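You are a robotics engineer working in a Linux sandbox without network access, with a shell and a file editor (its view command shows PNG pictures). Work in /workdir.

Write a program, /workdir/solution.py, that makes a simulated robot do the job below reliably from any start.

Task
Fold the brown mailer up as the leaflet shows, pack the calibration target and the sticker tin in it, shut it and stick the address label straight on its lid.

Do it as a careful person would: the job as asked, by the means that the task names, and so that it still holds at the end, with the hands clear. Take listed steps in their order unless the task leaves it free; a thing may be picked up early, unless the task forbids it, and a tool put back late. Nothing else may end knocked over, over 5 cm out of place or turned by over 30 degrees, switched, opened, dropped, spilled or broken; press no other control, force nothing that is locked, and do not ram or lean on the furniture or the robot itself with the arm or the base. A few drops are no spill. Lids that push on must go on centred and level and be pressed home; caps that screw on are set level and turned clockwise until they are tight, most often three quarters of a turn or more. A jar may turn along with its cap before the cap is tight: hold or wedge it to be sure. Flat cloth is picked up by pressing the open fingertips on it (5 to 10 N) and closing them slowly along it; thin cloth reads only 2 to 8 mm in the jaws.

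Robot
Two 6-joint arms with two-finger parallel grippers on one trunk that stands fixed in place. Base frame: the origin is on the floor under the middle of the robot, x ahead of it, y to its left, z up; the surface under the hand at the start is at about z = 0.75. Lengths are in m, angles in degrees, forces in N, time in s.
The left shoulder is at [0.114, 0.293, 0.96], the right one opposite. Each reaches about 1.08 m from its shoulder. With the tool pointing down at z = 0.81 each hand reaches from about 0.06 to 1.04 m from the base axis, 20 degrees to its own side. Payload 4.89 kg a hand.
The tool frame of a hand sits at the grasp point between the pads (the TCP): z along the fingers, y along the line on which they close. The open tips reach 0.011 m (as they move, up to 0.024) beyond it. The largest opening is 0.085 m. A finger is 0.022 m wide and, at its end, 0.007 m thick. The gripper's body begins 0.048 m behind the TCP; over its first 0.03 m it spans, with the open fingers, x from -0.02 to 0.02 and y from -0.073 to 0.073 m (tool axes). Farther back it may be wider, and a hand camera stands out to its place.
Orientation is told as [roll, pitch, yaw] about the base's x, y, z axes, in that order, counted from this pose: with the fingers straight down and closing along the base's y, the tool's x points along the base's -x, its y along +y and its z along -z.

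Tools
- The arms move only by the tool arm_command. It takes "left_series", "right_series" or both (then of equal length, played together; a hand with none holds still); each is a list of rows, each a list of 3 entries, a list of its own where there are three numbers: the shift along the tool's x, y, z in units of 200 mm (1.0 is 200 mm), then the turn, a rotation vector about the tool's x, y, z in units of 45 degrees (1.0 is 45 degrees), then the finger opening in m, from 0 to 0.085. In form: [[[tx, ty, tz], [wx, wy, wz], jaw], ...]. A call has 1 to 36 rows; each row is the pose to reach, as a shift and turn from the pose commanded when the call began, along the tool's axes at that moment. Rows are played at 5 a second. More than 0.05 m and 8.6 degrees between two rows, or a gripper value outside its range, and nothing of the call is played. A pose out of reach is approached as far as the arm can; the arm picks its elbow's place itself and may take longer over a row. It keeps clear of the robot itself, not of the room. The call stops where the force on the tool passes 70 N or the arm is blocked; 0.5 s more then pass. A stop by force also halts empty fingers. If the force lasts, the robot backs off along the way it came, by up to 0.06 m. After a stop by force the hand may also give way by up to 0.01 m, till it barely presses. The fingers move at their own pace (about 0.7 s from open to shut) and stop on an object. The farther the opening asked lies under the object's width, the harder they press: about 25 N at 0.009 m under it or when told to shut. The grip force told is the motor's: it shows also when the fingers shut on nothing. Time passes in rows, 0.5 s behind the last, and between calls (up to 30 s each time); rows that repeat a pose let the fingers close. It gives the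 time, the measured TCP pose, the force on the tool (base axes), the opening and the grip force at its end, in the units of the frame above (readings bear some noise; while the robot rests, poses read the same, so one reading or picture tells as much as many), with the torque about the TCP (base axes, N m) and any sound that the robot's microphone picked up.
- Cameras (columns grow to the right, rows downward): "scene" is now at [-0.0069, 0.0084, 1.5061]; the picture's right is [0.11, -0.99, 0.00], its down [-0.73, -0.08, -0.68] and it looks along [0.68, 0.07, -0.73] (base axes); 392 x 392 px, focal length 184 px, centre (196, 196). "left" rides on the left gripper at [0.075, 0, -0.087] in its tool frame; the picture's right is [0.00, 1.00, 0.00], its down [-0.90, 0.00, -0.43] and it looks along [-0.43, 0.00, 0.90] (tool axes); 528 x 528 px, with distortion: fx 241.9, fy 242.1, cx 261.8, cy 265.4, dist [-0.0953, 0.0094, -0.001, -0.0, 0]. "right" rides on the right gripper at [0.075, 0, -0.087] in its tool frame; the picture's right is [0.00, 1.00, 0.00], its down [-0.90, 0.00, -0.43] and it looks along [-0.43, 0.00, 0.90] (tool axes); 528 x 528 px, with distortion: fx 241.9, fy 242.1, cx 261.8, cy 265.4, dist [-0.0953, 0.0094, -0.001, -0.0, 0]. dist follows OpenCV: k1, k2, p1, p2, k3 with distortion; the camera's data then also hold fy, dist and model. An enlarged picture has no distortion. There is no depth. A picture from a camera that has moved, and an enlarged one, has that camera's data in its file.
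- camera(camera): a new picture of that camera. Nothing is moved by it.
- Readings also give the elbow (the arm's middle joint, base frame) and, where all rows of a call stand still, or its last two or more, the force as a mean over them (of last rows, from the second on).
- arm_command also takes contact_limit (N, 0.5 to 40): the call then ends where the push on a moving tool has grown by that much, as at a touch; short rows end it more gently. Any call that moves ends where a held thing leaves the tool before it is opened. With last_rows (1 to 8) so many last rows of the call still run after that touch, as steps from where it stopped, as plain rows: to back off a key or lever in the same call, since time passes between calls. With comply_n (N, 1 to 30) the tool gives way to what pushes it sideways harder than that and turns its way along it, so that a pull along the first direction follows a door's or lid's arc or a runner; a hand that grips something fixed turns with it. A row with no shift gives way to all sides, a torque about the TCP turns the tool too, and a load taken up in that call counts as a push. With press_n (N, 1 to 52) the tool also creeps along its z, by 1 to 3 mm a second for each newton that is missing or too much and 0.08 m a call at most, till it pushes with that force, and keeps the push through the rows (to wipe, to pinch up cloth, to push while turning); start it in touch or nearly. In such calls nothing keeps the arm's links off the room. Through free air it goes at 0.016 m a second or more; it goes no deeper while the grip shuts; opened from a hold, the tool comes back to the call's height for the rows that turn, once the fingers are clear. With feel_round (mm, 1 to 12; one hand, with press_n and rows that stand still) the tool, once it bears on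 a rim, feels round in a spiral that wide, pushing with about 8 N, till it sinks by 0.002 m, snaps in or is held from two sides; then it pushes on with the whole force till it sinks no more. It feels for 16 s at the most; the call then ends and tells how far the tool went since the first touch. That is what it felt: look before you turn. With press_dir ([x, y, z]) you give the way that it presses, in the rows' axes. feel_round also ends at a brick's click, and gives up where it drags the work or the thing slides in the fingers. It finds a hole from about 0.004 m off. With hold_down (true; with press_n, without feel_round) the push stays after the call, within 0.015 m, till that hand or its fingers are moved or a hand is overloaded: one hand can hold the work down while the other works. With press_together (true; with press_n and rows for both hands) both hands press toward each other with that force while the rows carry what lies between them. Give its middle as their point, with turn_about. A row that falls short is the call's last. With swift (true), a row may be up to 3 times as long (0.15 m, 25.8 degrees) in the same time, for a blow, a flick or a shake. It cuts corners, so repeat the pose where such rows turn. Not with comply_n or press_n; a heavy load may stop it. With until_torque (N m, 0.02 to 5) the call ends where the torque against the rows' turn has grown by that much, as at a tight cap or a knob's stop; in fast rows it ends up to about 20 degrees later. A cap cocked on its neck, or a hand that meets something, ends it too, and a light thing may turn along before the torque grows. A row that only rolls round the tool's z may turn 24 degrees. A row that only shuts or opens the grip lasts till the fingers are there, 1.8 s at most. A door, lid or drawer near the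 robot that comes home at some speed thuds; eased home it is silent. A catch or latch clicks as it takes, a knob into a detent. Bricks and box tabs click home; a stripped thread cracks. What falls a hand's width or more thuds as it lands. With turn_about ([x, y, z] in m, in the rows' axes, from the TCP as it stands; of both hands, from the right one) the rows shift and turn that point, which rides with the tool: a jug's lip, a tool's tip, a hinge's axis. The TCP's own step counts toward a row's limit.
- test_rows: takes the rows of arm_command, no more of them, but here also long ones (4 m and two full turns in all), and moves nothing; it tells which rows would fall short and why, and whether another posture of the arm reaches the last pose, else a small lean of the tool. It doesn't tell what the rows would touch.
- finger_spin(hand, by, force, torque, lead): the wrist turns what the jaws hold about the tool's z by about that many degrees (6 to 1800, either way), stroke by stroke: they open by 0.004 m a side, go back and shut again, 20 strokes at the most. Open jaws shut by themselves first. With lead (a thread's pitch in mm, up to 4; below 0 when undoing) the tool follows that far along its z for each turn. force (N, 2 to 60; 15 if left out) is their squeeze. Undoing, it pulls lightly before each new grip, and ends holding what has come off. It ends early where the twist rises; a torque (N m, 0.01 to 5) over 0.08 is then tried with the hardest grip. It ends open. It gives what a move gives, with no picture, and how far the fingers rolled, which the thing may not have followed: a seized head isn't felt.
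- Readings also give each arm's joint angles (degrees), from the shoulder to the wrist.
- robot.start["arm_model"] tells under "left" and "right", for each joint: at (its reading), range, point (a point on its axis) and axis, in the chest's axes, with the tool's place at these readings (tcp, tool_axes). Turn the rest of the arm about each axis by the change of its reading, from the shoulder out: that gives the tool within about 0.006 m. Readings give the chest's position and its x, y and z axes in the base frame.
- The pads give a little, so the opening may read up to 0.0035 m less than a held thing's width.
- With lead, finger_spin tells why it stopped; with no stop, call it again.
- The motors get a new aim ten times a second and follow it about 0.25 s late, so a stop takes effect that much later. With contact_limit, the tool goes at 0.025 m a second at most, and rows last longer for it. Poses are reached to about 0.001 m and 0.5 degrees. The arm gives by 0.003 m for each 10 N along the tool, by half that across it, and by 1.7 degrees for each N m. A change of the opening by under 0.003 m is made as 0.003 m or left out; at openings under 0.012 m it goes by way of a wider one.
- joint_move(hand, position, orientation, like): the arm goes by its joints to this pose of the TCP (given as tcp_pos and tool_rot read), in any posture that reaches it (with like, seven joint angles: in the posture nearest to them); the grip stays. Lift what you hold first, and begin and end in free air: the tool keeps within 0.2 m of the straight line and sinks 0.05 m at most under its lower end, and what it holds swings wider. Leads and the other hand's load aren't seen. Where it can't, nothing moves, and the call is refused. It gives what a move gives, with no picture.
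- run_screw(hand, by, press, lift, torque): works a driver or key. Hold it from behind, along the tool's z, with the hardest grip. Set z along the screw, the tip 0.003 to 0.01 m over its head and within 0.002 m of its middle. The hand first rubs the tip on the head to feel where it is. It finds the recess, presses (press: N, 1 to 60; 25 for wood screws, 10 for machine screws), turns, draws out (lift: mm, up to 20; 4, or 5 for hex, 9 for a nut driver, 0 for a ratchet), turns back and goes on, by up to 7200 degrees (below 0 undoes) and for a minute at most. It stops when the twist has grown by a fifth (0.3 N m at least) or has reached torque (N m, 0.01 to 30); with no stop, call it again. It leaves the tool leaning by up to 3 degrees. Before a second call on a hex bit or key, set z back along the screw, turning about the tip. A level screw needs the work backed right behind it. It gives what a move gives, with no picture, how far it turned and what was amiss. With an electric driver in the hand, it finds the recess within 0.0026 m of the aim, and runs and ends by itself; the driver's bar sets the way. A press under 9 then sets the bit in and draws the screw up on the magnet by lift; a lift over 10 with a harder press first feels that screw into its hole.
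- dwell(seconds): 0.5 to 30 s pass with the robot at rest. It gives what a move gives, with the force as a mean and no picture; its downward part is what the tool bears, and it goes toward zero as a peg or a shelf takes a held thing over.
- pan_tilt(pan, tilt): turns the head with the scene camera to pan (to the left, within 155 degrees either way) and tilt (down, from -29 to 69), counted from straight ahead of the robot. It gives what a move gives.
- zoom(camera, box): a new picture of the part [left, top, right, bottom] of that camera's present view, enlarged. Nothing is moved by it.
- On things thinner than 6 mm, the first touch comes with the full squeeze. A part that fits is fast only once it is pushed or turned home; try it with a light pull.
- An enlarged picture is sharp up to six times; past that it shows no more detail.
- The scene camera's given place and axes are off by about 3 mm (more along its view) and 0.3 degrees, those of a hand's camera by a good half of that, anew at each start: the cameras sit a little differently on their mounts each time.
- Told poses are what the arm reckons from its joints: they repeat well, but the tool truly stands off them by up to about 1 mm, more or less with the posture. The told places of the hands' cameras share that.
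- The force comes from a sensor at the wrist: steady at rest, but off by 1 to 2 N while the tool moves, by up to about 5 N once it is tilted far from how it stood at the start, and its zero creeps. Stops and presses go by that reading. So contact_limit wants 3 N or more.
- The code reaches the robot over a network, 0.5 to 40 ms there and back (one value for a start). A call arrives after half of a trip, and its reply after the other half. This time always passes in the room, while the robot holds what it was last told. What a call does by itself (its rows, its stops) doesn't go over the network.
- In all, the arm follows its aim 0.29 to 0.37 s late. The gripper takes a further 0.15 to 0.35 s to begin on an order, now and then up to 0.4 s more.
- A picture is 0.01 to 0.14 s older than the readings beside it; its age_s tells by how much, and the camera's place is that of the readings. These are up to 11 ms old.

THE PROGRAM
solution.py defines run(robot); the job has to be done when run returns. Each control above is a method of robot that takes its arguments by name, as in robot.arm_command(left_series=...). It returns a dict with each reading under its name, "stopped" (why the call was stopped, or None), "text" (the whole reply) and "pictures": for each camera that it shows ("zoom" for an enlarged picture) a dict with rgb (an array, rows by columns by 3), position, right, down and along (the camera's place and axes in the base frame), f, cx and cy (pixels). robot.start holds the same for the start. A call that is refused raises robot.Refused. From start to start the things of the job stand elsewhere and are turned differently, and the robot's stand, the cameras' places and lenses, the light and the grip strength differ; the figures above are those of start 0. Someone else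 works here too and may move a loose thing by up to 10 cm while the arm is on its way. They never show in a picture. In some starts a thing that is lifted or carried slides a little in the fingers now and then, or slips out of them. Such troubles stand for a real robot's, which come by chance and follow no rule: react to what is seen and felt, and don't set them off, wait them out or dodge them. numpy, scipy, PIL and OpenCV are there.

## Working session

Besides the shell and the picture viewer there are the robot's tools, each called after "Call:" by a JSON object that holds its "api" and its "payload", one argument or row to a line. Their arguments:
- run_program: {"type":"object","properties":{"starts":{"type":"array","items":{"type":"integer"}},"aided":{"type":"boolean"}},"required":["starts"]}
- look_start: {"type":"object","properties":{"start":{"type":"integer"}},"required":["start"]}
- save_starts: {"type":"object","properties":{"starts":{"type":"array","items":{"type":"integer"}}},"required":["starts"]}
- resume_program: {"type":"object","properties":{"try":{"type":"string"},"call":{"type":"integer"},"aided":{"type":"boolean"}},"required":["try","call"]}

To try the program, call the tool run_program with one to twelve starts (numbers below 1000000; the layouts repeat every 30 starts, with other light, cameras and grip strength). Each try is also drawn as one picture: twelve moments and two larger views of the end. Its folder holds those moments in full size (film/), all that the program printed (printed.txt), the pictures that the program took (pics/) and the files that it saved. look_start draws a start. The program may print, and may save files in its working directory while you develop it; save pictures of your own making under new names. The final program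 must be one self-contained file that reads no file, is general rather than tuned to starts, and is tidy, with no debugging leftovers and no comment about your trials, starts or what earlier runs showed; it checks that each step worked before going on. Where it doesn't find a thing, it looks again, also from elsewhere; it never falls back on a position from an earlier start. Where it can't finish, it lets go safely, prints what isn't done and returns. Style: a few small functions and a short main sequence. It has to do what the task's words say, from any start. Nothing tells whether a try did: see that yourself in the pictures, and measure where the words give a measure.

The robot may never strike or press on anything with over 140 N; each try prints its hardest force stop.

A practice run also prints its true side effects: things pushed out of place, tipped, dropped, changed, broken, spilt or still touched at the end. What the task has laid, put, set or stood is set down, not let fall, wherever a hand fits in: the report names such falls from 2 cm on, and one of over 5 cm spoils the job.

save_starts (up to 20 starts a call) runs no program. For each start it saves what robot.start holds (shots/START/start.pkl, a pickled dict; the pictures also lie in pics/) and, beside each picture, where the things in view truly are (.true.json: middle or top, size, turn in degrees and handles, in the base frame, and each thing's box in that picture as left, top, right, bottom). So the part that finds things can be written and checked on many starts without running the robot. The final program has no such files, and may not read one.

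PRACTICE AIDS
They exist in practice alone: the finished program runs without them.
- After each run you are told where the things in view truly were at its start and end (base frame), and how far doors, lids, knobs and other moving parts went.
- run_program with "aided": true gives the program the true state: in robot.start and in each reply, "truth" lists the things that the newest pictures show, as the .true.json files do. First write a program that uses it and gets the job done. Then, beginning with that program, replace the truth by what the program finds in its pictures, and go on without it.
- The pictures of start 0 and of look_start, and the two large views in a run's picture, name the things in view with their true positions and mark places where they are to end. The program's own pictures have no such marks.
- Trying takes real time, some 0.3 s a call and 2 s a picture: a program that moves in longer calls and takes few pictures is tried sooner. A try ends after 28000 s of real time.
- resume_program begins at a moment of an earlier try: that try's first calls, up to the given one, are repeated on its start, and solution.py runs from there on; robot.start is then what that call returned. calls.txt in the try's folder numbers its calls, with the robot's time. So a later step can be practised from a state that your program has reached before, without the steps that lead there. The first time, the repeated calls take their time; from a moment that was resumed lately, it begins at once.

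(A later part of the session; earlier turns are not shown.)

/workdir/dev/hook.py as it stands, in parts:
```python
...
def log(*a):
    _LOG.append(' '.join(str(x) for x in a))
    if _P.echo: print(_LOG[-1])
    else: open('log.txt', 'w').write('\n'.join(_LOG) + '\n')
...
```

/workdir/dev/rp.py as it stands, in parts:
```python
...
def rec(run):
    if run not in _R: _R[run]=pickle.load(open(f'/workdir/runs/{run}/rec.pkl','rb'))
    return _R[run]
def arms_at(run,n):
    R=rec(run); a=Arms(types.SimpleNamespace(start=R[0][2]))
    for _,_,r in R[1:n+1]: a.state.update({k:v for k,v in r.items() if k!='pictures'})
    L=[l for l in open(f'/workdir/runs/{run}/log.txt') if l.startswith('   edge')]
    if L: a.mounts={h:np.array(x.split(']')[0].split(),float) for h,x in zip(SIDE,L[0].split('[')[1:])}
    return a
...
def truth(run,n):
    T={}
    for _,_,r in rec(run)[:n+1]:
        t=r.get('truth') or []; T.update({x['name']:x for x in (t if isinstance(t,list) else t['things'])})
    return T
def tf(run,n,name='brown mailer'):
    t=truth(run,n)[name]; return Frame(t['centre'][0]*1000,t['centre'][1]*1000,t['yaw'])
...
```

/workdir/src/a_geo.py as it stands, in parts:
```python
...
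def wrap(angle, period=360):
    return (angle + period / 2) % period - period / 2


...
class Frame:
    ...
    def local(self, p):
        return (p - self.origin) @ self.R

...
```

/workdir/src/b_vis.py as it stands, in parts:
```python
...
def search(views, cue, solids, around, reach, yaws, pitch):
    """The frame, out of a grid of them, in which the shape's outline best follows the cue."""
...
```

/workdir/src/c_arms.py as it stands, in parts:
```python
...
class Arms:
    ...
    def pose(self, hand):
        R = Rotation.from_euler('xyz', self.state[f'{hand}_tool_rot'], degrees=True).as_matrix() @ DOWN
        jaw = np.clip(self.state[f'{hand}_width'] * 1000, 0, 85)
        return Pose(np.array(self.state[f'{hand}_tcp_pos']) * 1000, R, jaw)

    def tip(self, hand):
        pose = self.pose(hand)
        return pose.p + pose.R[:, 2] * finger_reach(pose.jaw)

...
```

Call:
{"api": "run_program", "payload": {
  "starts": [8,9,15,16,17,19],
  "aided": true
}}

```text
start 8: the program ran to its end; ended at 576 s after 286 calls; force stops 0; side effects: pk label is still touched; picture: runs/054_start8/film.png
truly, at the start (base frame, m): brown mailer middle [0.626, -0.017, 0.751], turned -66.0 degrees; calibration target middle [0.752, 0.378, 0.766], turned 122.0 degrees; brown mailer inside top [0.63, -0.015, 0.753], turned -66.0 degrees; sticker tin middle [0.675, 0.34, 0.766], turned 110.0 degrees; address label middle [0.673, -0.343, 0.825], turned -98.0 degrees; kitting board middle [0.718, 0.361, 0.754], turned 117.0 degrees; brown mailer left inner wall middle [0.554, 0.149, 0.751], turned to -0.0 degrees (shut 90.0, open 0.0); brown mailer left wall top middle [0.566, 0.12, 0.751], turned to -0.0 degrees (shut 90.0, open 0.0); brown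 mailer right front ear middle [0.597, -0.147, 0.751], turned to -0.0 degrees (shut 90.0, open 0.0); brown mailer left back ear middle [0.656, 0.113, 0.751], turned to 0.0 degrees (shut 90.0, open 0.0); brown mailer right inner wall middle [0.699, -0.183, 0.751], turned to -0.0 degrees (shut 90.0, open 0.0); brown mailer right wall top middle [0.686, -0.154, 0.751], turned to -0.0 degrees (shut 90.0, open 0.0); brown mailer left outer wall middle [0.579, 0.091, 0.751], turned to -0.0 degrees (shut 90.0, open 0.0); label feeder middle [0.733, -0.351, 0.787], turned -98.0 degrees; brown mailer right outer wall middle [0.673, -0.125, 0.751], turned to -0.0 degrees (shut 90.0, open 0.0); brown mailer left lid wing middle [0.733, 0.137, 0.751], turned to 0.0 degrees (shut 90.0, open 0.0)
truly, at the end (base frame, m): address label middle [0.569, -0.083, 0.981], turned 180.0 degrees; brown mailer right wall top middle [0.561, -0.024, 0.81], turned to 88.0 degrees (shut 90.0, open 0.0); brown mailer left wall top middle [0.561, 0.147, 0.81], turned to 86.6 degrees (shut 90.0, open 0.0); brown mailer right lid wing middle [0.562, -0.014, 0.786], turned to 93.8 degrees (shut 90.0, open 0.0); brown mailer left lid wing middle [0.562, 0.136, 0.786], turned to 95.3 degrees (shut 90.0, open 0.0); brown mailer right outer wall middle [0.561, -0.027, 0.781], turned to 89.5 degrees (shut 90.0, open 0.0); brown mailer left outer wall middle [0.561, 0.15, 0.781], turned to 89.5 degrees (shut 90.0, open 0.0); brown mailer right inner wall middle [0.561, -0.02, 0.782], turned to 91.3 degrees (shut 90.0, open 0.0); brown mailer left inner wall middle [0.561, 0.143, 0.782], turned to 92.6 degrees (shut 90.0, open 0.0); brown mailer lid middle [0.561, 0.061, 0.807], turned to 91.5 degrees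 (shut 90.0, open 0.0); brown mailer back wall middle [0.612, 0.061, 0.781], turned to 91.2 degrees (shut 90.0, open 0.0); brown mailer front wall middle [0.509, 0.061, 0.78], turned to 89.3 degrees (shut 90.0, open 0.0); brown mailer tuck flap middle [0.512, 0.061, 0.779], turned to 88.0 degrees (shut 90.0, open 0.0); kitting board middle [0.718, 0.361, 0.754], turned 117.0 degrees; label feeder middle [0.733, -0.351, 0.787], turned -98.0 degrees
truly, parts that move: brown mailer left inner wall turns from 90 (shut) to 0 (open) degrees: -0 at the start, -0 to 109.5 on the way, 92.6 at the end; brown mailer left wall top turns from 90 (shut) to 0 (open) degrees: -0 at the start, -0 to 98.2 on the way, 86.6 at the end; brown mailer right front ear turns from 90 (shut) to 0 (open) degrees: -0 at the start, -14.8 to 111.6 on the way, 89.4 at the end; brown mailer left back ear turns from 90 (shut) to 0 (open) degrees: 0 at the start, -29.5 to 114.4 on the way, 89.4 at the end; brown mailer right inner wall turns from 90 (shut) to 0 (open) degrees: -0 at the start, -0 to 110 on the way, 91.3 at the end; brown mailer right wall top turns from 90 (shut) to 0 (open) degrees: -0 at the start, -0.9 to 94.4 on the way, 88 at the end; brown mailer left outer wall turns from 90 (shut) to 0 (open) degrees: -0 at the start, -0 to 90.4 on the way, 89.5 at the end; brown mailer right outer wall turns from 90 (shut) to 0 (open) degrees: -0 at the start, -0 to 90.4 on the way, 89.5 at the end

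start 9: the program ran to its end; ended at 550 s after 280 calls; force stops 0; side effects: none; picture: runs/054_start9/film.png
truly, at the start (base frame, m): brown mailer middle [0.556, 0.105, 0.751], turned -85.0 degrees; calibration target middle [0.642, 0.429, 0.766], turned -32.0 degrees; brown mailer inside top [0.56, 0.105, 0.753], turned -85.0 degrees; sticker tin middle [0.693, 0.498, 0.766], turned -44.0 degrees; address label middle [0.606, -0.26, 0.825], turned -113.0 degrees; brown mailer right inner wall middle [0.572, -0.076, 0.751], turned to -0.0 degrees (shut 90.0, open 0.0); brown mailer right wall top middle [0.569, -0.044, 0.751], turned to -0.0 degrees (shut 90.0, open 0.0); brown mailer right outer wall middle [0.566, -0.012, 0.751], turned to -0.0 degrees (shut 90.0, open 0.0); brown mailer right front ear middle [0.487, -0.009, 0.751], turned to -0.0 degrees (shut 90.0, open 0.0); brown mailer right back ear middle [0.644, 0.005, 0.751], turned to 0.0 degrees (shut 90.0, open 0.0); kitting board middle [0.665, 0.46, 0.754], turned -37.0 degrees; brown mailer left inner wall middle [0.54, 0.286, 0.751], turned to -0.0 degrees (shut 90.0, open 0.0); brown mailer front wall middle [0.476, 0.098, 0.751], turned to 0.0 degrees (shut 90.0, open 0.0); label feeder middle [0.663, -0.283, 0.787], turned -113.0 degrees; brown mailer right lid wing middle [0.724, 0.021, 0.751], turned to 0.0 degrees (shut 90.0, open 0.0); brown mailer left wall top middle [0.543, 0.254, 0.751], turned to -0.0 degrees (shut 90.0, open 0.0)
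truly, at the end (base frame, m): address label middle [0.506, 0.039, 0.809], turned -89.0 degrees; brown mailer right wall top middle [0.506, -0.025, 0.81], turned to 87.2 degrees (shut 90.0, open 0.0); brown mailer left wall top middle [0.506, 0.145, 0.81], turned to 87.9 degrees (shut 90.0, open 0.0); brown mailer right lid wing middle [0.508, -0.016, 0.786], turned to 94.1 degrees (shut 90.0, open 0.0); brown mailer left lid wing middle [0.507, 0.135, 0.786], turned to 95.3 degrees (shut 90.0, open 0.0); brown mailer right outer wall middle [0.506, -0.029, 0.781], turned to 89.5 degrees (shut 90.0, open 0.0); brown mailer left outer wall middle [0.506, 0.149, 0.781], turned to 89.5 degrees (shut 90.0, open 0.0); brown mailer right inner wall middle [0.506, -0.021, 0.782], turned to 92.0 degrees (shut 90.0, open 0.0); brown mailer left inner wall middle [0.506, 0.141, 0.782], turned to 91.4 degrees (shut 90.0, open 0.0); brown mailer lid middle [0.507, 0.06, 0.807], turned to 91.5 degrees (shut 90.0, open 0.0); brown mailer back wall middle [0.557, 0.06, 0.781], turned to 91.2 degrees (shut 90.0, open 0.0); brown mailer front wall middle [0.455, 0.06, 0.78], turned to 89.3 degrees (shut 90.0, open 0.0); brown mailer tuck flap middle [0.458, 0.06, 0.779], turned to 88.0 degrees (shut 90.0, open 0.0); label feeder middle [0.663, -0.283, 0.787], turned -113.0 degrees; kitting board middle [0.665, 0.46, 0.754], turned -37.0 degrees
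truly, parts that move: brown mailer right inner wall turns from 90 (shut) to 0 (open) degrees: -0 at the start, -0 to 109.9 on the way, 92 at the end; brown mailer right wall top turns from 90 (shut) to 0 (open) degrees: -0 at the start, -0.9 to 93.7 on the way, 87.2 at the end; brown mailer right outer wall turns from 90 (shut) to 0 (open) degrees: -0 at the start, -0 to 90.4 on the way, 89.5 at the end; brown mailer right front ear turns from 90 (shut) to 0 (open) degrees: -0 at the start, -10 to 115.3 on the way, 89.4 at the end; brown mailer right back ear turns from 90 (shut) to 0 (open) degrees: 0 at the start, -32.9 to 115.7 on the way, 89.4 at the end; brown mailer left inner wall turns from 90 (shut) to 0 (open) degrees: -0 at the start, -0 to 109.7 on the way, 91.4 at the end; brown mailer front wall turns from 90 (shut) to 0 (open) degrees: 0 at the start, -0.1 to 139.6 on the way, 89.3 at the end; brown mailer right lid wing turns from 90 (shut) to 0 (open) degrees: 0 at the start, 0 to 164.6 on the way, 94.1 at the end

start 15: the program ran to its end; ended at 564 s after 291 calls; force stops 0; side effects: none; picture: runs/054_start15/film.png
truly, at the start (base frame, m): brown mailer middle [0.694, -0.027, 0.751], turned -117.0 degrees; calibration target middle [0.761, 0.318, 0.766], turned 98.0 degrees; brown mailer inside top [0.698, -0.028, 0.753], turned -117.0 degrees; sticker tin middle [0.675, 0.314, 0.766], turned 86.0 degrees; address label middle [0.616, -0.354, 0.825], turned -91.0 degrees; brown mailer right inner wall middle [0.613, -0.188, 0.751], turned to -0.0 degrees (shut 90.0, open 0.0); brown mailer right front ear middle [0.575, -0.087, 0.751], turned to -0.0 degrees (shut 90.0, open 0.0); brown mailer right wall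 top middle [0.627, -0.16, 0.751], turned to -0.0 degrees (shut 90.0, open 0.0); brown mailer right outer wall middle [0.641, -0.131, 0.751], turned to -0.0 degrees (shut 90.0, open 0.0); kitting board middle [0.723, 0.316, 0.754], turned 93.0 degrees; brown mailer right back ear middle [0.716, -0.158, 0.751], turned to 0.0 degrees (shut 90.0, open 0.0); label feeder middle [0.677, -0.355, 0.787], turned -91.0 degrees; brown mailer front wall middle [0.623, 0.01, 0.751], turned to 0.0 degrees (shut 90.0, open 0.0); brown mailer left front ear middle [0.672, 0.105, 0.751], turned to -0.0 degrees (shut 90.0, open 0.0); brown mailer back wall middle [0.766, -0.063, 0.751], turned to -0.0 degrees (shut 90.0, open 0.0); brown mailer right lid wing middle [0.793, -0.186, 0.751], turned to 0.0 degrees (shut 90.0, open 0.0)
truly, at the end (base frame, m): address label middle [0.606, -0.022, 0.809], turned -92.0 degrees; brown mailer right wall top middle [0.605, -0.086, 0.81], turned to 87.2 degrees (shut 90.0, open 0.0); brown mailer left wall top middle [0.607, 0.084, 0.81], turned to 89.6 degrees (shut 90.0, open 0.0); brown mailer right lid wing middle [0.606, -0.076, 0.786], turned to 96.1 degrees (shut 90.0, open 0.0); brown mailer right outer wall middle [0.605, -0.09, 0.781], turned to 89.5 degrees (shut 90.0, open 0.0); brown mailer right inner wall middle [0.605, -0.082, 0.782], turned to 92.1 degrees (shut 90.0, open 0.0); brown mailer left lid wing middle [0.608, 0.074, 0.786], turned to 95.3 degrees (shut 90.0, open 0.0); brown mailer left outer wall middle [0.607, 0.088, 0.781], turned to 89.5 degrees (shut 90.0, open 0.0); brown mailer left inner wall middle [0.607, 0.08, 0.781], turned to 89.7 degrees (shut 90.0, open 0.0); brown mailer lid middle [0.607, -0.001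, 0.807], turned to 91.5 degrees (shut 90.0, open 0.0); brown mailer back wall middle [0.657, -0.002, 0.781], turned to 91.2 degrees (shut 90.0, open 0.0); brown mailer front wall middle [0.554, 0.0, 0.78], turned to 89.3 degrees (shut 90.0, open 0.0); brown mailer tuck flap middle [0.557, 0.0, 0.779], turned to 88.0 degrees (shut 90.0, open 0.0); label feeder middle [0.677, -0.355, 0.787], turned -91.0 degrees; kitting board middle [0.723, 0.316, 0.754], turned 93.0 degrees
truly, parts that move: brown mailer right inner wall turns from 90 (shut) to 0 (open) degrees: -0 at the start, -0 to 110.4 on the way, 92.1 at the end; brown mailer right front ear turns from 90 (shut) to 0 (open) degrees: -0 at the start, -10.1 to 114.2 on the way, 89.4 at the end; brown mailer right wall top turns from 90 (shut) to 0 (open) degrees: -0 at the start, -1 to 97.7 on the way, 87.2 at the end; brown mailer right outer wall turns from 90 (shut) to 0 (open) degrees: -0 at the start, -0 to 90.4 on the way, 89.5 at the end; brown mailer right back ear turns from 90 (shut) to 0 (open) degrees: 0 at the start, -37.5 to 116.5 on the way, 89.4 at the end; brown mailer front wall turns from 90 (shut) to 0 (open) degrees: 0 at the start, -1.5 to 139.7 on the way, 89.3 at the end; brown mailer left front ear turns from 90 (shut) to 0 (open) degrees: -0 at the start, -10.1 to 112.3 on the way, 89.4 at the end; brown mailer back wall turns from 90 (shut) to 0 (open) degrees: -0 at the start, -0.1 to 150.8 on the way, 91.2 at the end

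start 16: the program ran to its end; ended at 627 s after 306 calls; force stops 0; side effects: none; picture: runs/054_start16/film.png
truly, at the start (base frame, m): brown mailer middle [0.708, -0.011, 0.751], turned 177.0 degrees; calibration target middle [0.685, 0.346, 0.766], turned 35.0 degrees; brown mailer inside top [0.707, -0.015, 0.753], turned 177.0 degrees; sticker tin middle [0.642, 0.421, 0.766], turned 23.0 degrees; address label middle [0.582, -0.338, 0.825], turned -90.0 degrees; label feeder middle [0.643, -0.338, 0.787], turned -90.0 degrees; brown mailer tuck flap middle [0.694, -0.245, 0.751], turned to -0.0 degrees (shut 90.0, open 0.0); brown mailer right lid wing middle [0.6, -0.165, 0.751], turned to 0.0 degrees (shut 90.0, open 0.0); brown mailer lid middle [0.698, -0.17, 0.751], turned to -0.0 degrees (shut 90.0, open 0.0); kitting board middle [0.666, 0.379, 0.754], turned 30.0 degrees; brown mailer back wall middle [0.703, -0.092, 0.751], turned to -0.0 degrees (shut 90.0, open 0.0); brown mailer right back ear middle [0.596, -0.084, 0.751], turned to 0.0 degrees (shut 90.0, open 0.0); brown mailer left lid wing middle [0.796, -0.176, 0.751], turned to 0.0 degrees (shut 90.0, open 0.0); brown mailer left back ear middle [0.81, -0.096, 0.751], turned to 0.0 degrees (shut 90.0, open 0.0); brown mailer right outer wall middle [0.59, -0.004, 0.751], turned to -0.0 degrees (shut 90.0, open 0.0); brown mailer right wall top middle [0.558, -0.002, 0.751], turned to -0.0 degrees (shut 90.0, open 0.0)
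truly, at the end (base frame, m): address label middle [0.561, 0.041, 0.809], turned -89.0 degrees; brown mailer right wall top middle [0.561, -0.024, 0.81], turned to 84.2 degrees (shut 90.0, open 0.0); brown mailer left wall top middle [0.559, 0.147, 0.81], turned to 87.8 degrees (shut 90.0, open 0.0); brown mailer right lid wing middle [0.562, -0.014, 0.786], turned to 95.8 degrees (shut 90.0, open 0.0); brown mailer right outer wall middle [0.561, -0.027, 0.781], turned to 89.5 degrees (shut 90.0, open 0.0); brown mailer right inner wall middle [0.561, -0.02, 0.782], turned to 95.0 degrees (shut 90.0, open 0.0); brown mailer left lid wing middle [0.561, 0.136, 0.786], turned to 96.0 degrees (shut 90.0, open 0.0); brown mailer left outer wall middle [0.559, 0.15, 0.781], turned to 89.5 degrees (shut 90.0, open 0.0); brown mailer left inner wall middle [0.559, 0.143, 0.782], turned to 91.5 degrees (shut 90.0, open 0.0); brown mailer lid middle [0.56, 0.061, 0.807], turned to 91.5 degrees (shut 90.0, open 0.0); brown mailer back wall middle [0.611, 0.062, 0.781], turned to 91.2 degrees (shut 90.0, open 0.0); brown mailer front wall middle [0.508, 0.061, 0.78], turned to 89.3 degrees (shut 90.0, open 0.0); brown mailer tuck flap middle [0.511, 0.061, 0.779], turned to 88.0 degrees (shut 90.0, open 0.0); kitting board middle [0.666, 0.379, 0.754], turned 30.0 degrees; label feeder middle [0.643, -0.338, 0.787], turned -90.0 degrees
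truly, parts that move: brown mailer tuck flap turns from 90 (shut) to 0 (open) degrees: -0 at the start, -0.1 to 104.5 on the way, 88 at the end; brown mailer right lid wing turns from 90 (shut) to 0 (open) degrees: 0 at the start, 0 to 167.8 on the way, 95.8 at the end; brown mailer lid turns from 90 (shut) to 0 (open) degrees: -0 at the start, -0.1 to 91.5 on the way, 91.5 at the end; brown mailer back wall turns from 90 (shut) to 0 (open) degrees: -0 at the start, -0.2 to 148.7 on the way, 91.2 at the end; brown mailer right back ear turns from 90 (shut) to 0 (open) degrees: 0 at the start, -29.1 to 114.8 on the way, 89.5 at the end; brown mailer left lid wing turns from 90 (shut) to 0 (open) degrees: 0 at the start, 0 to 167.9 on the way, 96 at the end; brown mailer left back ear turns from 90 (shut) to 0 (open) degrees: 0 at the start, -29.1 to 114.9 on the way, 89.4 at the end; brown mailer right outer wall turns from 90 (shut) to 0 (open) degrees: -0 at the start, -0 to 90.4 on the way, 89.5 at the end

start 17: the program ran to its end; ended at 555 s after 277 calls; force stops 0; side effects: none; picture: runs/054_start17/film.png
truly, at the start (base frame, m): brown mailer middle [0.626, 0.021, 0.751], turned -65.0 degrees; calibration target middle [0.8, 0.4, 0.766], turned 143.0 degrees; brown mailer inside top [0.63, 0.023, 0.753], turned -65.0 degrees; sticker tin middle [0.743, 0.336, 0.766], turned 131.0 degrees; address label middle [0.613, -0.326, 0.825], turned -82.0 degrees; kitting board middle [0.775, 0.372, 0.754], turned 138.0 degrees; label feeder middle [0.674, -0.317, 0.787], turned -82.0 degrees; table scale tare button middle [0.794, 0.67, 0.769], slid to -0.0 (shut 0.0, open 0.002); brown mailer right front ear middle [0.6, -0.11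, 0.751], turned to -0.0 degrees (shut 90.0, open 0.0); brown mailer left lid wing middle [0.728, 0.178, 0.751], turned to 0.0 degrees (shut 90.0, open 0.0); brown mailer right inner wall middle [0.704, -0.143, 0.751], turned to -0.0 degrees (shut 90.0, open 0.0); brown mailer right wall top middle [0.69, -0.114, 0.751], turned to -0.0 degrees (shut 90.0, open 0.0); brown mailer right outer wall middle [0.676, -0.085, 0.751], turned to -0.0 degrees (shut 90.0, open 0.0); brown mailer left inner wall middle [0.548, 0.185, 0.751], turned to -0.0 degrees (shut 90.0, open 0.0); brown mailer left back ear middle [0.651, 0.152, 0.751], turned to 0.0 degrees (shut 90.0, open 0.0); brown mailer front wall middle [0.553, -0.013, 0.751], turned to 0.0 degrees (shut 90.0, open 0.0)
truly, at the end (base frame, m): address label middle [0.551, 0.039, 0.809], turned -89.0 degrees; brown mailer right wall top middle [0.553, -0.026, 0.81], turned to 87.1 degrees (shut 90.0, open 0.0); brown mailer left wall top middle [0.552, 0.144, 0.809], turned to 90.6 degrees (shut 90.0, open 0.0); brown mailer right lid wing middle [0.554, -0.016, 0.786], turned to 95.8 degrees (shut 90.0, open 0.0); brown mailer right outer wall middle [0.553, -0.029, 0.781], turned to 89.5 degrees (shut 90.0, open 0.0); brown mailer left lid wing middle [0.553, 0.134, 0.786], turned to 95.9 degrees (shut 90.0, open 0.0); brown mailer right inner wall middle [0.553, -0.022, 0.782], turned to 92.2 degrees (shut 90.0, open 0.0); brown mailer left outer wall middle [0.552, 0.148, 0.781], turned to 89.5 degrees (shut 90.0, open 0.0); brown mailer left inner wall middle [0.552, 0.14, 0.781], turned to 88.7 degrees (shut 90.0, open 0.0); brown mailer lid middle [0.553, 0.059, 0.807], turned to 91.5 degrees (shut 90.0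, open 0.0); brown mailer front wall middle [0.501, 0.059, 0.78], turned to 89.3 degrees (shut 90.0, open 0.0); brown mailer tuck flap middle [0.504, 0.059, 0.779], turned to 88.0 degrees (shut 90.0, open 0.0); brown mailer back wall middle [0.603, 0.059, 0.781], turned to 91.1 degrees (shut 90.0, open 0.0); label feeder middle [0.674, -0.317, 0.787], turned -82.0 degrees; kitting board middle [0.775, 0.372, 0.754], turned 138.0 degrees
truly, parts that move: table scale tare button slides from 0 (shut) to 2 (open) mm: -0 at the start, -0 to -0 on the way, -0 at the end; brown mailer right front ear turns from 90 (shut) to 0 (open) degrees: -0 at the start, -8.4 to 114.3 on the way, 89.4 at the end; brown mailer left lid wing turns from 90 (shut) to 0 (open) degrees: 0 at the start, 0 to 167.7 on the way, 95.9 at the end; brown mailer right inner wall turns from 90 (shut) to 0 (open) degrees: -0 at the start, -0 to 100 on the way, 92.2 at the end; brown mailer right wall top turns from 90 (shut) to 0 (open) degrees: -0 at the start, -1.1 to 97.2 on the way, 87.1 at the end; brown mailer right outer wall turns from 90 (shut) to 0 (open) degrees: -0 at the start, -0 to 90.4 on the way, 89.5 at the end; brown mailer left inner wall turns from 90 (shut) to 0 (open) degrees: -0 at the start, -0 to 110.2 on the way, 88.7 at the end; brown mailer left back ear turns from 90 (shut) to 0 (open) degrees: 0 at the start, -34.7 to 114.1 on the way, 89.4 at the end

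start 19: the program ran to its end; ended at 575 s after 291 calls; force stops 0; side effects: pk label is still touched; picture: runs/054_start19/film.png
truly, at the start (base frame, m): brown mailer middle [0.67, 0.088, 0.751], turned -61.0 degrees; calibration target middle [0.809, 0.395, 0.766], turned 86.0 degrees; brown mailer inside top [0.673, 0.09, 0.753], turned -61.0 degrees; sticker tin middle [0.724, 0.408, 0.766], turned 74.0 degrees; address label middle [0.652, -0.252, 0.825], turned -118.0 degrees; kitting board middle [0.771, 0.4, 0.754], turned 81.0 degrees; brown mailer right front ear middle [0.654, -0.044, 0.751], turned to -0.0 degrees (shut 90.0, open 0.0); brown mailer left inner wall middle [0.581, 0.246, 0.751], turned to -0.0 degrees (shut 90.0, open 0.0); brown mailer front wall middle [0.6, 0.049, 0.751], turned to 0.0 degrees (shut 90.0, open 0.0); brown mailer left back ear middle [0.686, 0.221, 0.751], turned to 0.0 degrees (shut 90.0, open 0.0); brown mailer left wall top middle [0.596, 0.219, 0.751], turned to -0.0 degrees (shut 90.0, open 0.0); brown mailer left lid wing middle [0.761, 0.252, 0.751], turned to 0.0 degrees (shut 90.0, open 0.0); label feeder middle [0.705, -0.281, 0.787], turned -118.0 degrees; brown mailer left outer wall middle [0.612, 0.191, 0.751], turned to -0.0 degrees (shut 90.0, open 0.0); brown mailer right outer wall middle [0.728, -0.014, 0.751], turned to -0.0 degrees (shut 90.0, open 0.0); brown mailer right wall top middle [0.744, -0.042, 0.751], turned to -0.0 degrees (shut 90.0, open 0.0)
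truly, at the end (base frame, m): address label middle [0.562, -0.085, 0.977], turned -178.0 degrees; brown mailer left wall top middle [0.557, 0.146, 0.81], turned to 88.0 degrees (shut 90.0, open 0.0); brown mailer right wall top middle [0.554, -0.024, 0.81], turned to 84.0 degrees (shut 90.0, open 0.0); brown mailer left lid wing middle [0.558, 0.136, 0.786], turned to 95.5 degrees (shut 90.0, open 0.0); brown mailer right lid wing middle [0.555, -0.014, 0.786], turned to 95.5 degrees (shut 90.0, open 0.0); brown mailer left outer wall middle [0.557, 0.149, 0.781], turned to 89.5 degrees (shut 90.0, open 0.0); brown mailer right outer wall middle [0.554, -0.028, 0.781], turned to 89.5 degrees (shut 90.0, open 0.0); brown mailer left inner wall middle [0.557, 0.142, 0.782], turned to 91.3 degrees (shut 90.0, open 0.0); brown mailer right inner wall middle [0.554, -0.021, 0.782], turned to 95.2 degrees (shut 90.0, open 0.0); brown mailer lid middle [0.556, 0.061, 0.807], turned to 91.5 degrees (shut 90.0, open 0.0); brown mailer front wall middle [0.504, 0.062, 0.78], turned to 89.3 degrees (shut 90.0, open 0.0); brown mailer back wall middle [0.606, 0.06, 0.781], turned to 91.2 degrees (shut 90.0, open 0.0); brown mailer tuck flap middle [0.507, 0.061, 0.779], turned to 88.0 degrees (shut 90.0, open 0.0); label feeder middle [0.705, -0.281, 0.787], turned -118.0 degrees; kitting board middle [0.771, 0.4, 0.754], turned 81.0 degrees
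truly, parts that move: brown mailer right front ear turns from 90 (shut) to 0 (open) degrees: -0 at the start, -13.1 to 111.5 on the way, 89.4 at the end; brown mailer left inner wall turns from 90 (shut) to 0 (open) degrees: -0 at the start, -0 to 109.7 on the way, 91.3 at the end; brown mailer front wall turns from 90 (shut) to 0 (open) degrees: 0 at the start, -2.2 to 141.1 on the way, 89.3 at the end; brown mailer left back ear turns from 90 (shut) to 0 (open) degrees: 0 at the start, -30.9 to 113.8 on the way, 89.5 at the end; brown mailer left wall top turns from 90 (shut) to 0 (open) degrees: -0 at the start, -0 to 98.2 on the way, 88 at the end; brown mailer left lid wing turns from 90 (shut) to 0 (open) degrees: 0 at the start, 0 to 167.1 on the way, 95.5 at the end; brown mailer left outer wall turns from 90 (shut) to 0 (open) degrees: -0 at the start, -0 to 90.4 on the way, 89.5 at the end; brown mailer right outer wall turns from 90 (shut) to 0 (open) degrees: -0 at the start, -0.1 to 90.4 on the way, 89.5 at the end
```

```bash
cd /workdir; dev/lg.sh -s 054
```

```text
== runs/054_start15
   #4 feeder (676.0,-351.1,269.6) err(-3.9,-1.0,0.6) sup 0.62
AGAIN #24 42s slide_to_station
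AGAIN #28 46s slide_blank
   #189 inside [-31.6   6.3]
   #206 sticker tin (591.0,159.2,-0.1) err(1.0,-0.8,-0.1) sup 0.48
   #217 inside [36.3  4. ]
   #256 lid height 57.6
   #273 label (604.2,-20.4,-89.5) err(-1.6,-1.8,1.5) tilt46 sup 0.79
   #282 lid height 59.6
PRINT The mailer is folded, packed, shut and labelled.
end #291 564s real 643s cpu 38s |lid92 tuck88
== runs/054_start16
   #25 mailer (627.9,-40.3,-119.2) err(99.6,49.7,48.8) sup 0.09 |
AGAIN #29 61s slide_to_station
AGAIN #33 76s slide_blank
   #36 row 29 (right): the force on the tool changed by as mu
AGAIN #41 98s slide_to_station
AGAIN #45 106s slide_blank
   #204 inside [-30.5   7.3]
   #221 sticker tin (543.3,217.5,0.0) err(0.3,-1.5,0.0) sup 0.67
   #232 inside [37.6  4.2]
   #271 lid height 57.1
   #297 lid height 59.5
PRINT The mailer is folded, packed, shut and labelled.
end #306 627s real 735s cpu 53s |tuck88 lid92
== runs/054_start17
   #4 feeder (667.9,-316.3,278.2) err(-1.6,-6.0,0.2) sup 0.59
   #175 inside [-29.7   5.1]
   #192 sticker tin (541.7,218.7,-0.1) err(-0.7,1.3,-0.1) sup 0.68
   #203 inside [38.3  3.7]
   #242 lid height 56.9
   #246 feeder (668.7,-317.4,278.3) err(-0.4,-5.3,0.3) sup 0.63
   #259 label (549.4,38.4,-88.8) err(0.5,-3.6,0.2) tilt34 sup 0.85
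   #268 lid height 59.2
PRINT The mailer is folded, packed, shut and labelled.
end #277 555s real 635s cpu 35s |lid92 tuck88
== runs/054_start19
AGAIN #24 42s slide_to_station
AGAIN #28 46s slide_blank
   #187 inside [-29.8   4.3]
   #215 sticker tin (571.1,21.4,0.4) err(2.1,-0.6,0.4) sup 0.66
   #215 inside [38.3  5.1]
   #254 lid height 57.2
   #280 lid height 58.9
PRINT Stopped because the label does not lie straight on the lid. Not done: stick the label on.
end #291 575s real 674s cpu 36s |lid92 tuck88
== runs/054_start8
   #182 inside [-29.4   8.6]
   #199 sticker tin (543.1,219.7,0.2) err(-1.1,1.3,0.2) sup 0.48
   #210 inside [39.   6.5]
   #249 lid height 57.3
   #275 lid height 58.9
PRINT Stopped because the label does not lie straight on the lid. Not done: stick the label on.
end #286 576s real 704s cpu 37s |lid92 tuck88
== runs/054_start9
   #178 inside [-30.    6.2]
   #206 inside [37.5  5.4]
   #245 lid height 57.2
   #271 lid height 59.6
PRINT The mailer is folded, packed, shut and labelled.
end #280 550s real 629s cpu 34s |lid92 tuck88
```

```bash
cd /workdir; cat > /tmp/t.py <<'E'
import sys,re; sys.path.insert(0,'/workdir/dev')
from rp import *
for run in ('054_start8','054_start19','054_start9','054_start15'):
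    L=open(f'/workdir/runs/{run}/log.txt').read(); n0=int(re.search(r'#(\d+) \d+s take_label',L)[1]); n1=int(re.search(r'#(\d+) \d+s press_label',L)[1])
    print(run,[l[:70] for l in L.split('\n') if ' label (' in l or 'label None' in l]); f=tf(run,n1); g0=tf(run,n0,'address label')
    for n in range(n0+1,n1+1):
        if rec(run)[n][0]!='arm_command': continue
        t=truth(run,n)['address label']; A=arms_at(run,n); g=g0 if n<=n0+5 else f; c=np.array(t['centre'])*1000; P=A.pose('right')
        print(' ',n,'lab',g.local(c),round(wrap(t['yaw']-g.yaw)),t['tilt'],'R',g.local(A.tip('right')),'j%.1f'%P.jaw,'in tool',(c-A.tip('right'))@P.R,'L',g.local(A.tip('left')) if n>n0+8 else '',(rec(run)[n][2].get('stopped') or '')[30:60])
E
python3 /tmp/t.py | cut -c1-230
```

```text
054_start8 ['   #256 label (674.2,-344.0,262.1) err(0.9,1.3,0.1) sup 0.92', '   #266 label (562.2,42.4,-89.4) err(-0.4,-0.8,0.6) tilt33 sup 0.85', '   #284 label None sup 0.00']
  257 lab [ 0.  0. 75.] 0 0 R [  2.  -34.7  92.8] j24.0 in tool [-21.2  -3.7  32.6] L  
  258 lab [-0.1  1.  82. ] 0 22 R [ 1.8 -8.4 82.2] j0.9 in tool [-5.7 -4.9  6. ] L  
  259 lab [-0.7  5.  97. ] 0 32 R [  1.2  -3.3 102.2] j0.3 in tool [-6.5 -0.1  7.5] L  
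  260 lab [ -0.7   5.  127. ] 0 33 R [  1.2  -3.5 132.5] j0.3 in tool [-6.7  0.   7.8] L  
  261 lab [ -0.7   5.  127. ] 0 33 R [  1.2  -3.4 132.6] j0.3 in tool [-6.7  0.2  7.8] L  
  264 lab [19.  2. 82.] 0 34 R [21.  -6.1 87.5] j0.3 in tool [-6.7  0.2  7.5] L  
  267 lab [21.  2. 70.] 0 33 R [22.8 -7.5 73.2] j0.3 in tool [-6.5 -2.5  7.5] L [  7.7  54.5 134.6] 
  268 lab [22.  1. 70.] 0 33 R [22.9 -7.6 73.1] j0.3 in tool [-5.3 -2.1  7.2] L [29.6 10.9 71. ] 
  269 lab [22.  1. 70.] 0 35 R [23.1 -7.4 72.3] j0.3 in tool [-5.1 -2.6  6.5] L [29.5 10.7 65. ] the force on the tool changed 
  270 lab [ 21. -31.  71.] 1 32 R [ 22.5 -35.3  81.4] j14.1 in tool [-5.9  6.4  7.2] L [29.6 10.6 64.5] 
  271 lab [220.   8. 231.] -90 90 R [219.7   1.6 238.3] j0.3 in tool [-6.4 -0.2  7.4] L [29.8 10.6 64.6] 
  272 lab [220.   8. 231.] -90 90 R [219.8   1.6 238.3] j0.3 in tool [-6.4 -0.2  7.4] L [29.9 11.8 84.1] 
054_start19 ['   #261 label (651.7,-252.4,241.8) err(0.5,-0.1,-0.2) sup 0.90', '   #271 label (554.2,37.7,-90.4) err(1.3,-2.8,0.6) tilt34 sup 0.85', '   #289 label None sup 0.00']
  262 lab [ 0.  0. 75.] 0 0 R [  0.2 -37.1  92.5] j24.1 in tool [-20.7  -5.8  35. ] L  
  263 lab [ 0.9  0.5 81. ] 0 13 R [ -0.1 -10.6  80.9] j0.3 in tool [-3.8 -6.1  8.4] L  
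  264 lab [-0.6  5.4 98. ] 0 26 R [ -0.5  -4.7 102.6] j0.3 in tool [-5.5 -1.6  9.4] L  
  265 lab [ -0.1   4.5 126. ] 0 31 R [ -0.   -5.3 132.2] j0.3 in tool [-5.9 -0.2 10. ] L  
  266 lab [  0.8   4.9 126. ] 0 31 R [ -0.   -5.3 132.2] j0.3 in tool [-5.3 -0.4 10.8] L  
  269 lab [22.   2.4 83. ] 0 34 R [21.7 -7.6 89.8] j0.3 in tool [-5.7  0.3 10.6] L  
  272 lab [20.9  4.4 70. ] 0 26 R [20.4 -6.9 75.2] j0.3 in tool [-5.6 -1.8 10.9] L [  9.9  54.3 135.5] 
  273 lab [20.9  4.4 70. ] 0 26 R [20.4 -6.9 75.2] j0.3 in tool [-5.6 -1.8 10.9] L [31.  11.  70.7] 
  274 lab [20.9  4.4 71. ] 0 48 R [20.4 -6.4 74.1] j0.3 in tool [-4.8 -3.3  9.5] L [30.8 11.  64.1] the force on the tool changed 
  275 lab [ 21.5 -27.6  71. ] -3 35 R [ 20.6 -33.8  84. ] j14.0 in tool [-5.3  7.5 11.1] L [30.8 11.  64. ] 
  276 lab [221.8  11.9 228. ] -89 90 R [221.4   6.8 239.4] j0.3 in tool [-5.1 -0.6 11.3] L [30.9 11.1 63.9] 
  277 lab [220.8  11.9 227. ] -88 90 R [221.2   6.8 239.2] j0.3 in tool [-5.1  0.2 12.2] L [30.6 11.9 84.3] 
054_start9 ['   #252 label (606.8,-259.1,247.4) err(-1.1,0.4,0.4) sup 0.90', '   #262 label (505.6,36.6,-89.3) err(1.4,-3.4,0.7) tilt32 sup 0.84', '   #280 label (506.5,39.1,-89.1) err(-0.1,0.5,-0.1) tilt3 sup 0.95']
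  253 lab [ 0.  0. 75.] 0 0 R [ -1.2 -36.1  92.7] j24.0 in tool [-19.   -4.5  35.2] L  
  254 lab [ 0.5  1.3 81. ] 0 13 R [-1.4 -9.4 80.6] j0.4 in tool [-2.7 -6.1  8.5] L  
  255 lab [-0.1  5.4 99. ] 0 21 R [ -1.5  -4.8 102.4] j0.4 in tool [-4.  -2.6  9.6] L  
  256 lab [ -0.1   5.4 128. ] 0 21 R [ -1.8  -4.8 132.3] j0.4 in tool [-4.  -1.9 10.2] L  
  257 lab [ -0.1   5.4 128. ] 0 21 R [ -1.8  -4.8 132.3] j0.4 in tool [-4.  -1.9 10.2] L  
  260 lab [22.  3. 83.] 0 32 R [20.6 -7.  89.6] j0.4 in tool [-4.8  0.  11.1] L  
  263 lab [20.  4. 70.] 0 26 R [18.5 -6.6 74.6] j0.4 in tool [-4.5 -2.  10.6] L [  9.1  54.2 134.7] 
  264 lab [20.  4. 70.] 0 26 R [18.5 -6.6 74.6] j0.4 in tool [-4.5 -2.  10.6] L [29.3 10.6 70.9] 
  265 lab [20.  4. 71.] 0 49 R [18.7 -5.4 73.1] j0.4 in tool [-3.5 -3.4  8.5] L [29.5 10.6 63.4] the force on the tool changed 
  266 lab [21. -0. 59.] 1 3 R [ 18.5 -33.5  82.9] j14.1 in tool [-18.6   1.8  36.7] L [29.4 10.6 63.3] 
  267 lab [21. -0. 59.] 1 3 R [220.3   1.7 238.5] j0.0 in tool [  1.7 198.3 180.5] L [29.4 10.6 63.3] 
  268 lab [21. -0. 59.] 1 3 R [220.    1.9 238.6] j0.0 in tool [  1.9 197.8 180.9] L [30.1 10.2 84.5] 
054_start15 ['   #263 label (616.7,-353.4,269.5) err(-0.7,0.7,0.5) sup 0.88', '   #273 label (604.2,-20.4,-89.5) err(-1.6,-1.8,1.5) tilt46 sup 0.79', '   #291 label (606.1,-20.7,-91.6) err(-1.3,0.1,0.4) tilt3 sup 0.90']
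  264 lab [ 0.  0. 75.] 0 0 R [ -0.3 -36.3  91.5] j24.0 in tool [-19.2  -6.   34.4] L  
  265 lab [-0.  1. 81.] 0 13 R [-0.8 -9.1 80.7] j0.3 in tool [-3.4 -5.7  7.6] L  
  266 lab [ 0.9  6.  98. ] 0 24 R [ -0.3  -3.9 102.2] j0.3 in tool [-4.2 -1.9  9.8] L  
  267 lab [  0.9   6.  127. ] 0 26 R [ -0.1  -4.  131.9] j0.3 in tool [-4.6 -1.4 10.1] L  
  268 lab [  0.9   6.  127. ] 0 26 R [ -0.1  -3.9 131.9] j0.3 in tool [-4.6 -1.3 10. ] L  
  271 lab [21.   0.4 81. ] 0 46 R [19.8 -7.5 88.2] j0.3 in tool [-4.2  1.7  9.7] L  
  274 lab [20.9  3.4 70. ] -1 29 R [19.  -7.2 73.5] j0.3 in tool [-3.9 -2.9 10.2] L [  7.1  52.8 135.3] 
  275 lab [20.9  3.4 69. ] -1 24 R [19.1 -7.3 73.3] j0.3 in tool [-4.2 -2.2 10.6] L [28.2 10.1 70.6] 
  276 lab [20.9  4.4 70. ] -1 46 R [19.  -6.5 72.6] j0.3 in tool [-3.7 -3.8 10. ] L [28.3 10.5 63.1] the force on the tool changed 
  277 lab [21.   0.4 60. ] -1 0 R [ 18.9 -34.5  81.2] j14.1 in tool [-19.   -1.3  36.2] L [28.3 10.5 63.2] 
  278 lab [21.   0.4 59. ] -1 3 R [218.5   2.8 239.1] j0.0 in tool [  0.7 197.9 179.7] L [28.1 10.5 63.1] 
  279 lab [21.   0.4 59. ] -1 3 R [218.4   2.9 239.1] j0.0 in tool [  0.1 198.  179.4] L [28.  10.3 84.4] 
```

```bash
cd /workdir; cat src/h_label.py; cat src/z_main.py
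```

```text
# ---------------------------------------------------------------- the label

LABEL_TILT, LID_TOP, LABEL_PLACE = 33, 59.5, 21


def label_shape(w, tilt=0):
    """The label with its far edge at this height and its near edge raised."""
    flat = cuboid(70, 44, 0, 0)[0] - 22 * V
    return [flat @ turn(U, -tilt).T + (0, 22, w)]


def label_grip(g, w, jaw=0, tilt=LABEL_TILT, back=0):
    """Fingertips over and under the near edge of a label placed as in label_shape; askew, to spare the elbow."""
    slope = turn(U, -LABEL_TILT)
    near_edge = (0, 22, w) + 44 * (W * sin(tilt) - V * cos(tilt))
    return g.pose(near_edge + slope @ V * (12 - back), slope @ turn(W, -30) @ pointing(V, U), jaw)


def sight_label(views, near, w, tilt=0):
    seen = locate(views, white_cue, label_shape(w, tilt), near, 30, near.yaw + np.arange(-21, 22, 3), 3)
    return seen.frame if seen.support > 0.55 else None


def find_label(arms, feeder):
    for height in (260, 340):
        arms.move('right', overhead(feeder, height, 24))
        feeder = find_feeder(arms.look('right'), feeder, 130) or feeder
        arms.move('right', feeder.pose((0, -90, 170), lean(0, -20), 24))
        label = sight_label(arms.look('right'), feeder.moved(0, -61), 75.4)
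        if label:
            return label
    raise Failed('the label is not in sight')


def holds_label(arms):
    return 0.1 < arms.pose('right').jaw < 1.5


def take_label(arms, g):
    """Pinch the label's overhanging edge and peel it off the feeder; return whether it is in the fingers."""
    arms.move('right', label_grip(g, 150, 24, 9, 10), label_grip(g, 75.4, 24, 9, 30))
    arms.move('right', label_grip(g, 75.4, 24, 9), *[label_grip(g, 75.4, 12, 11)] * 3,
              *[label_grip(g, 75.4, 0, 16)] * 4, step=10)
    arms.move('right', *[label_grip(g, 75.4, 0, tilt) for tilt in range(19, 33, 3)], label_grip(g, 85), step=2)
    arms.move('right', label_grip(g, 115), step=5)
    return holds_label(arms)


def lid_touch(f, u, v, w, R):
    return f.pose(against((u, v, w), -W, R), R)


def lay_label(arms, mailer):
    """Line the held label up over the lid, lay its far edge on and pin it there while the fingers let go."""
    mailer.find(['left'])
    f = mailer.frame
    R, g = lean(-12, 25, -U), f.moved(LABEL_PLACE, -3)
    arms.go({'left': [f.pose((-50, 30, 200), lean(-40, 0)), lid_touch(f, 0, 60, 130, R)],
             'right': [label_grip(g.moved(80, 10), 115), label_grip(g, 110), label_grip(g, 72)]})
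    views = arms.look('left')
    require(holds_label(arms), 'the label has left the fingers')
    require(apart(sight_mailer(views, f, mailer.folds).frame, f) < 8, 'the mailer is not where it was')
    seen = sight_label(views, g.moved(0, 3), 72, LABEL_TILT) or g.moved(0, 3)
    g = f.moved(LABEL_PLACE, 0, g.yaw - seen.yaw).moved(*seen.local(g.origin)[:2])
    arms.move('right', label_grip(g, 70), label_grip(g, 57), step=3)
    arms.move('left', lid_touch(f, LABEL_PLACE, 25, 85, R), lid_touch(f, LABEL_PLACE, 17, 66, R))
    arms.move('left', lid_touch(f, LABEL_PLACE, 17, 50, R), step=2, contact_limit=6)
    slack = shifted(arms.aim['right'], g.R @ (0, 4 * sin(LABEL_TILT), 4 * cos(LABEL_TILT)), 14)
    arms.move('right', *[slack] * 4, shifted(slack, g.R @ (0, -30, 6)), step=4)
    arms.move('right', shifted(slack, g.R @ (50, -30, 70)), overhead(f, 240, aside=220))
    arms.move('left', lid_touch(f, LABEL_PLACE, 17, 80, R))


def press_label(arms, f):
    w, R = press_lid(arms, f, LABEL_PLACE, 0, 6) - 2, lean(camera=-U)
    arms.move('left', *[f.pose((LABEL_PLACE + u, v, w + rise), R)
                        for u in (0, -24, 24) for v in (15, 0, -15) for rise in (8, 8, 0, 0, 8)],
              f.pose((0, 0, 130), R))


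def stick_label(arms, mailer, bench):
    require(any((holds_label(arms) or take_label(arms, find_label(arms, bench.feeder))) and arms.attempt(lay_label, mailer)
                for _ in range(6)), 'the label does not get from the feeder onto the lid')
    press_label(arms, mailer.frame)
    mailer.find()
    label = sight_label(arms.look(*SIDE), mailer.frame.moved(LABEL_PLACE), LID_TOP)
    require(label and abs(wrap(label.yaw - mailer.frame.yaw)) < 5, 'the label does not lie straight on the lid')


# ---------------------------------------------------------------- the job

def let_go(arms):
    """Set down whatever is held and lift the hands away."""
    for hand in SIDE:
        arms.resync(hand)
        jaw = arms.pose(hand).jaw
        if jaw > 30 and arms.state[f'{hand}_grip_force'] > 5:
            arms.move(hand, shifted(arms.aim[hand], (TABLE - arms.tip(hand)) * W), step=5, contact_limit=4)
        loose = arms.aim[hand]._replace(jaw=min(jaw + 12, 85))
        arms.move(hand, loose, loose, loose, shifted(loose, W * max(TABLE + 200 - loose.p[2], 0)))


def run(robot):
    arms = Arms(robot)
    to_do = ['fold the mailer', 'pack the calibration target', 'pack the sticker tin', 'shut the lid', 'stick the label on']
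    try:
        bench, blank = survey(arms)
        mailer = Mailer(arms, bench, blank)
        fold_tray(arms, mailer)
        to_do.pop(0)
        pack(arms, TARGET, mailer, bench)
        to_do.pop(0)
        pack(arms, TIN, mailer, bench)
        to_do.pop(0)
        shut(arms, mailer)
        to_do.pop(0)
        stick_label(arms, mailer, bench)
        print('The mailer is folded, packed, shut and labelled.')
    except (Failed, robot.Refused) as trouble:
        print(f'Stopped because {trouble}. Not done: {", ".join(to_do)}.')
        with suppress(Failed, robot.Refused):
            let_go(arms)
```

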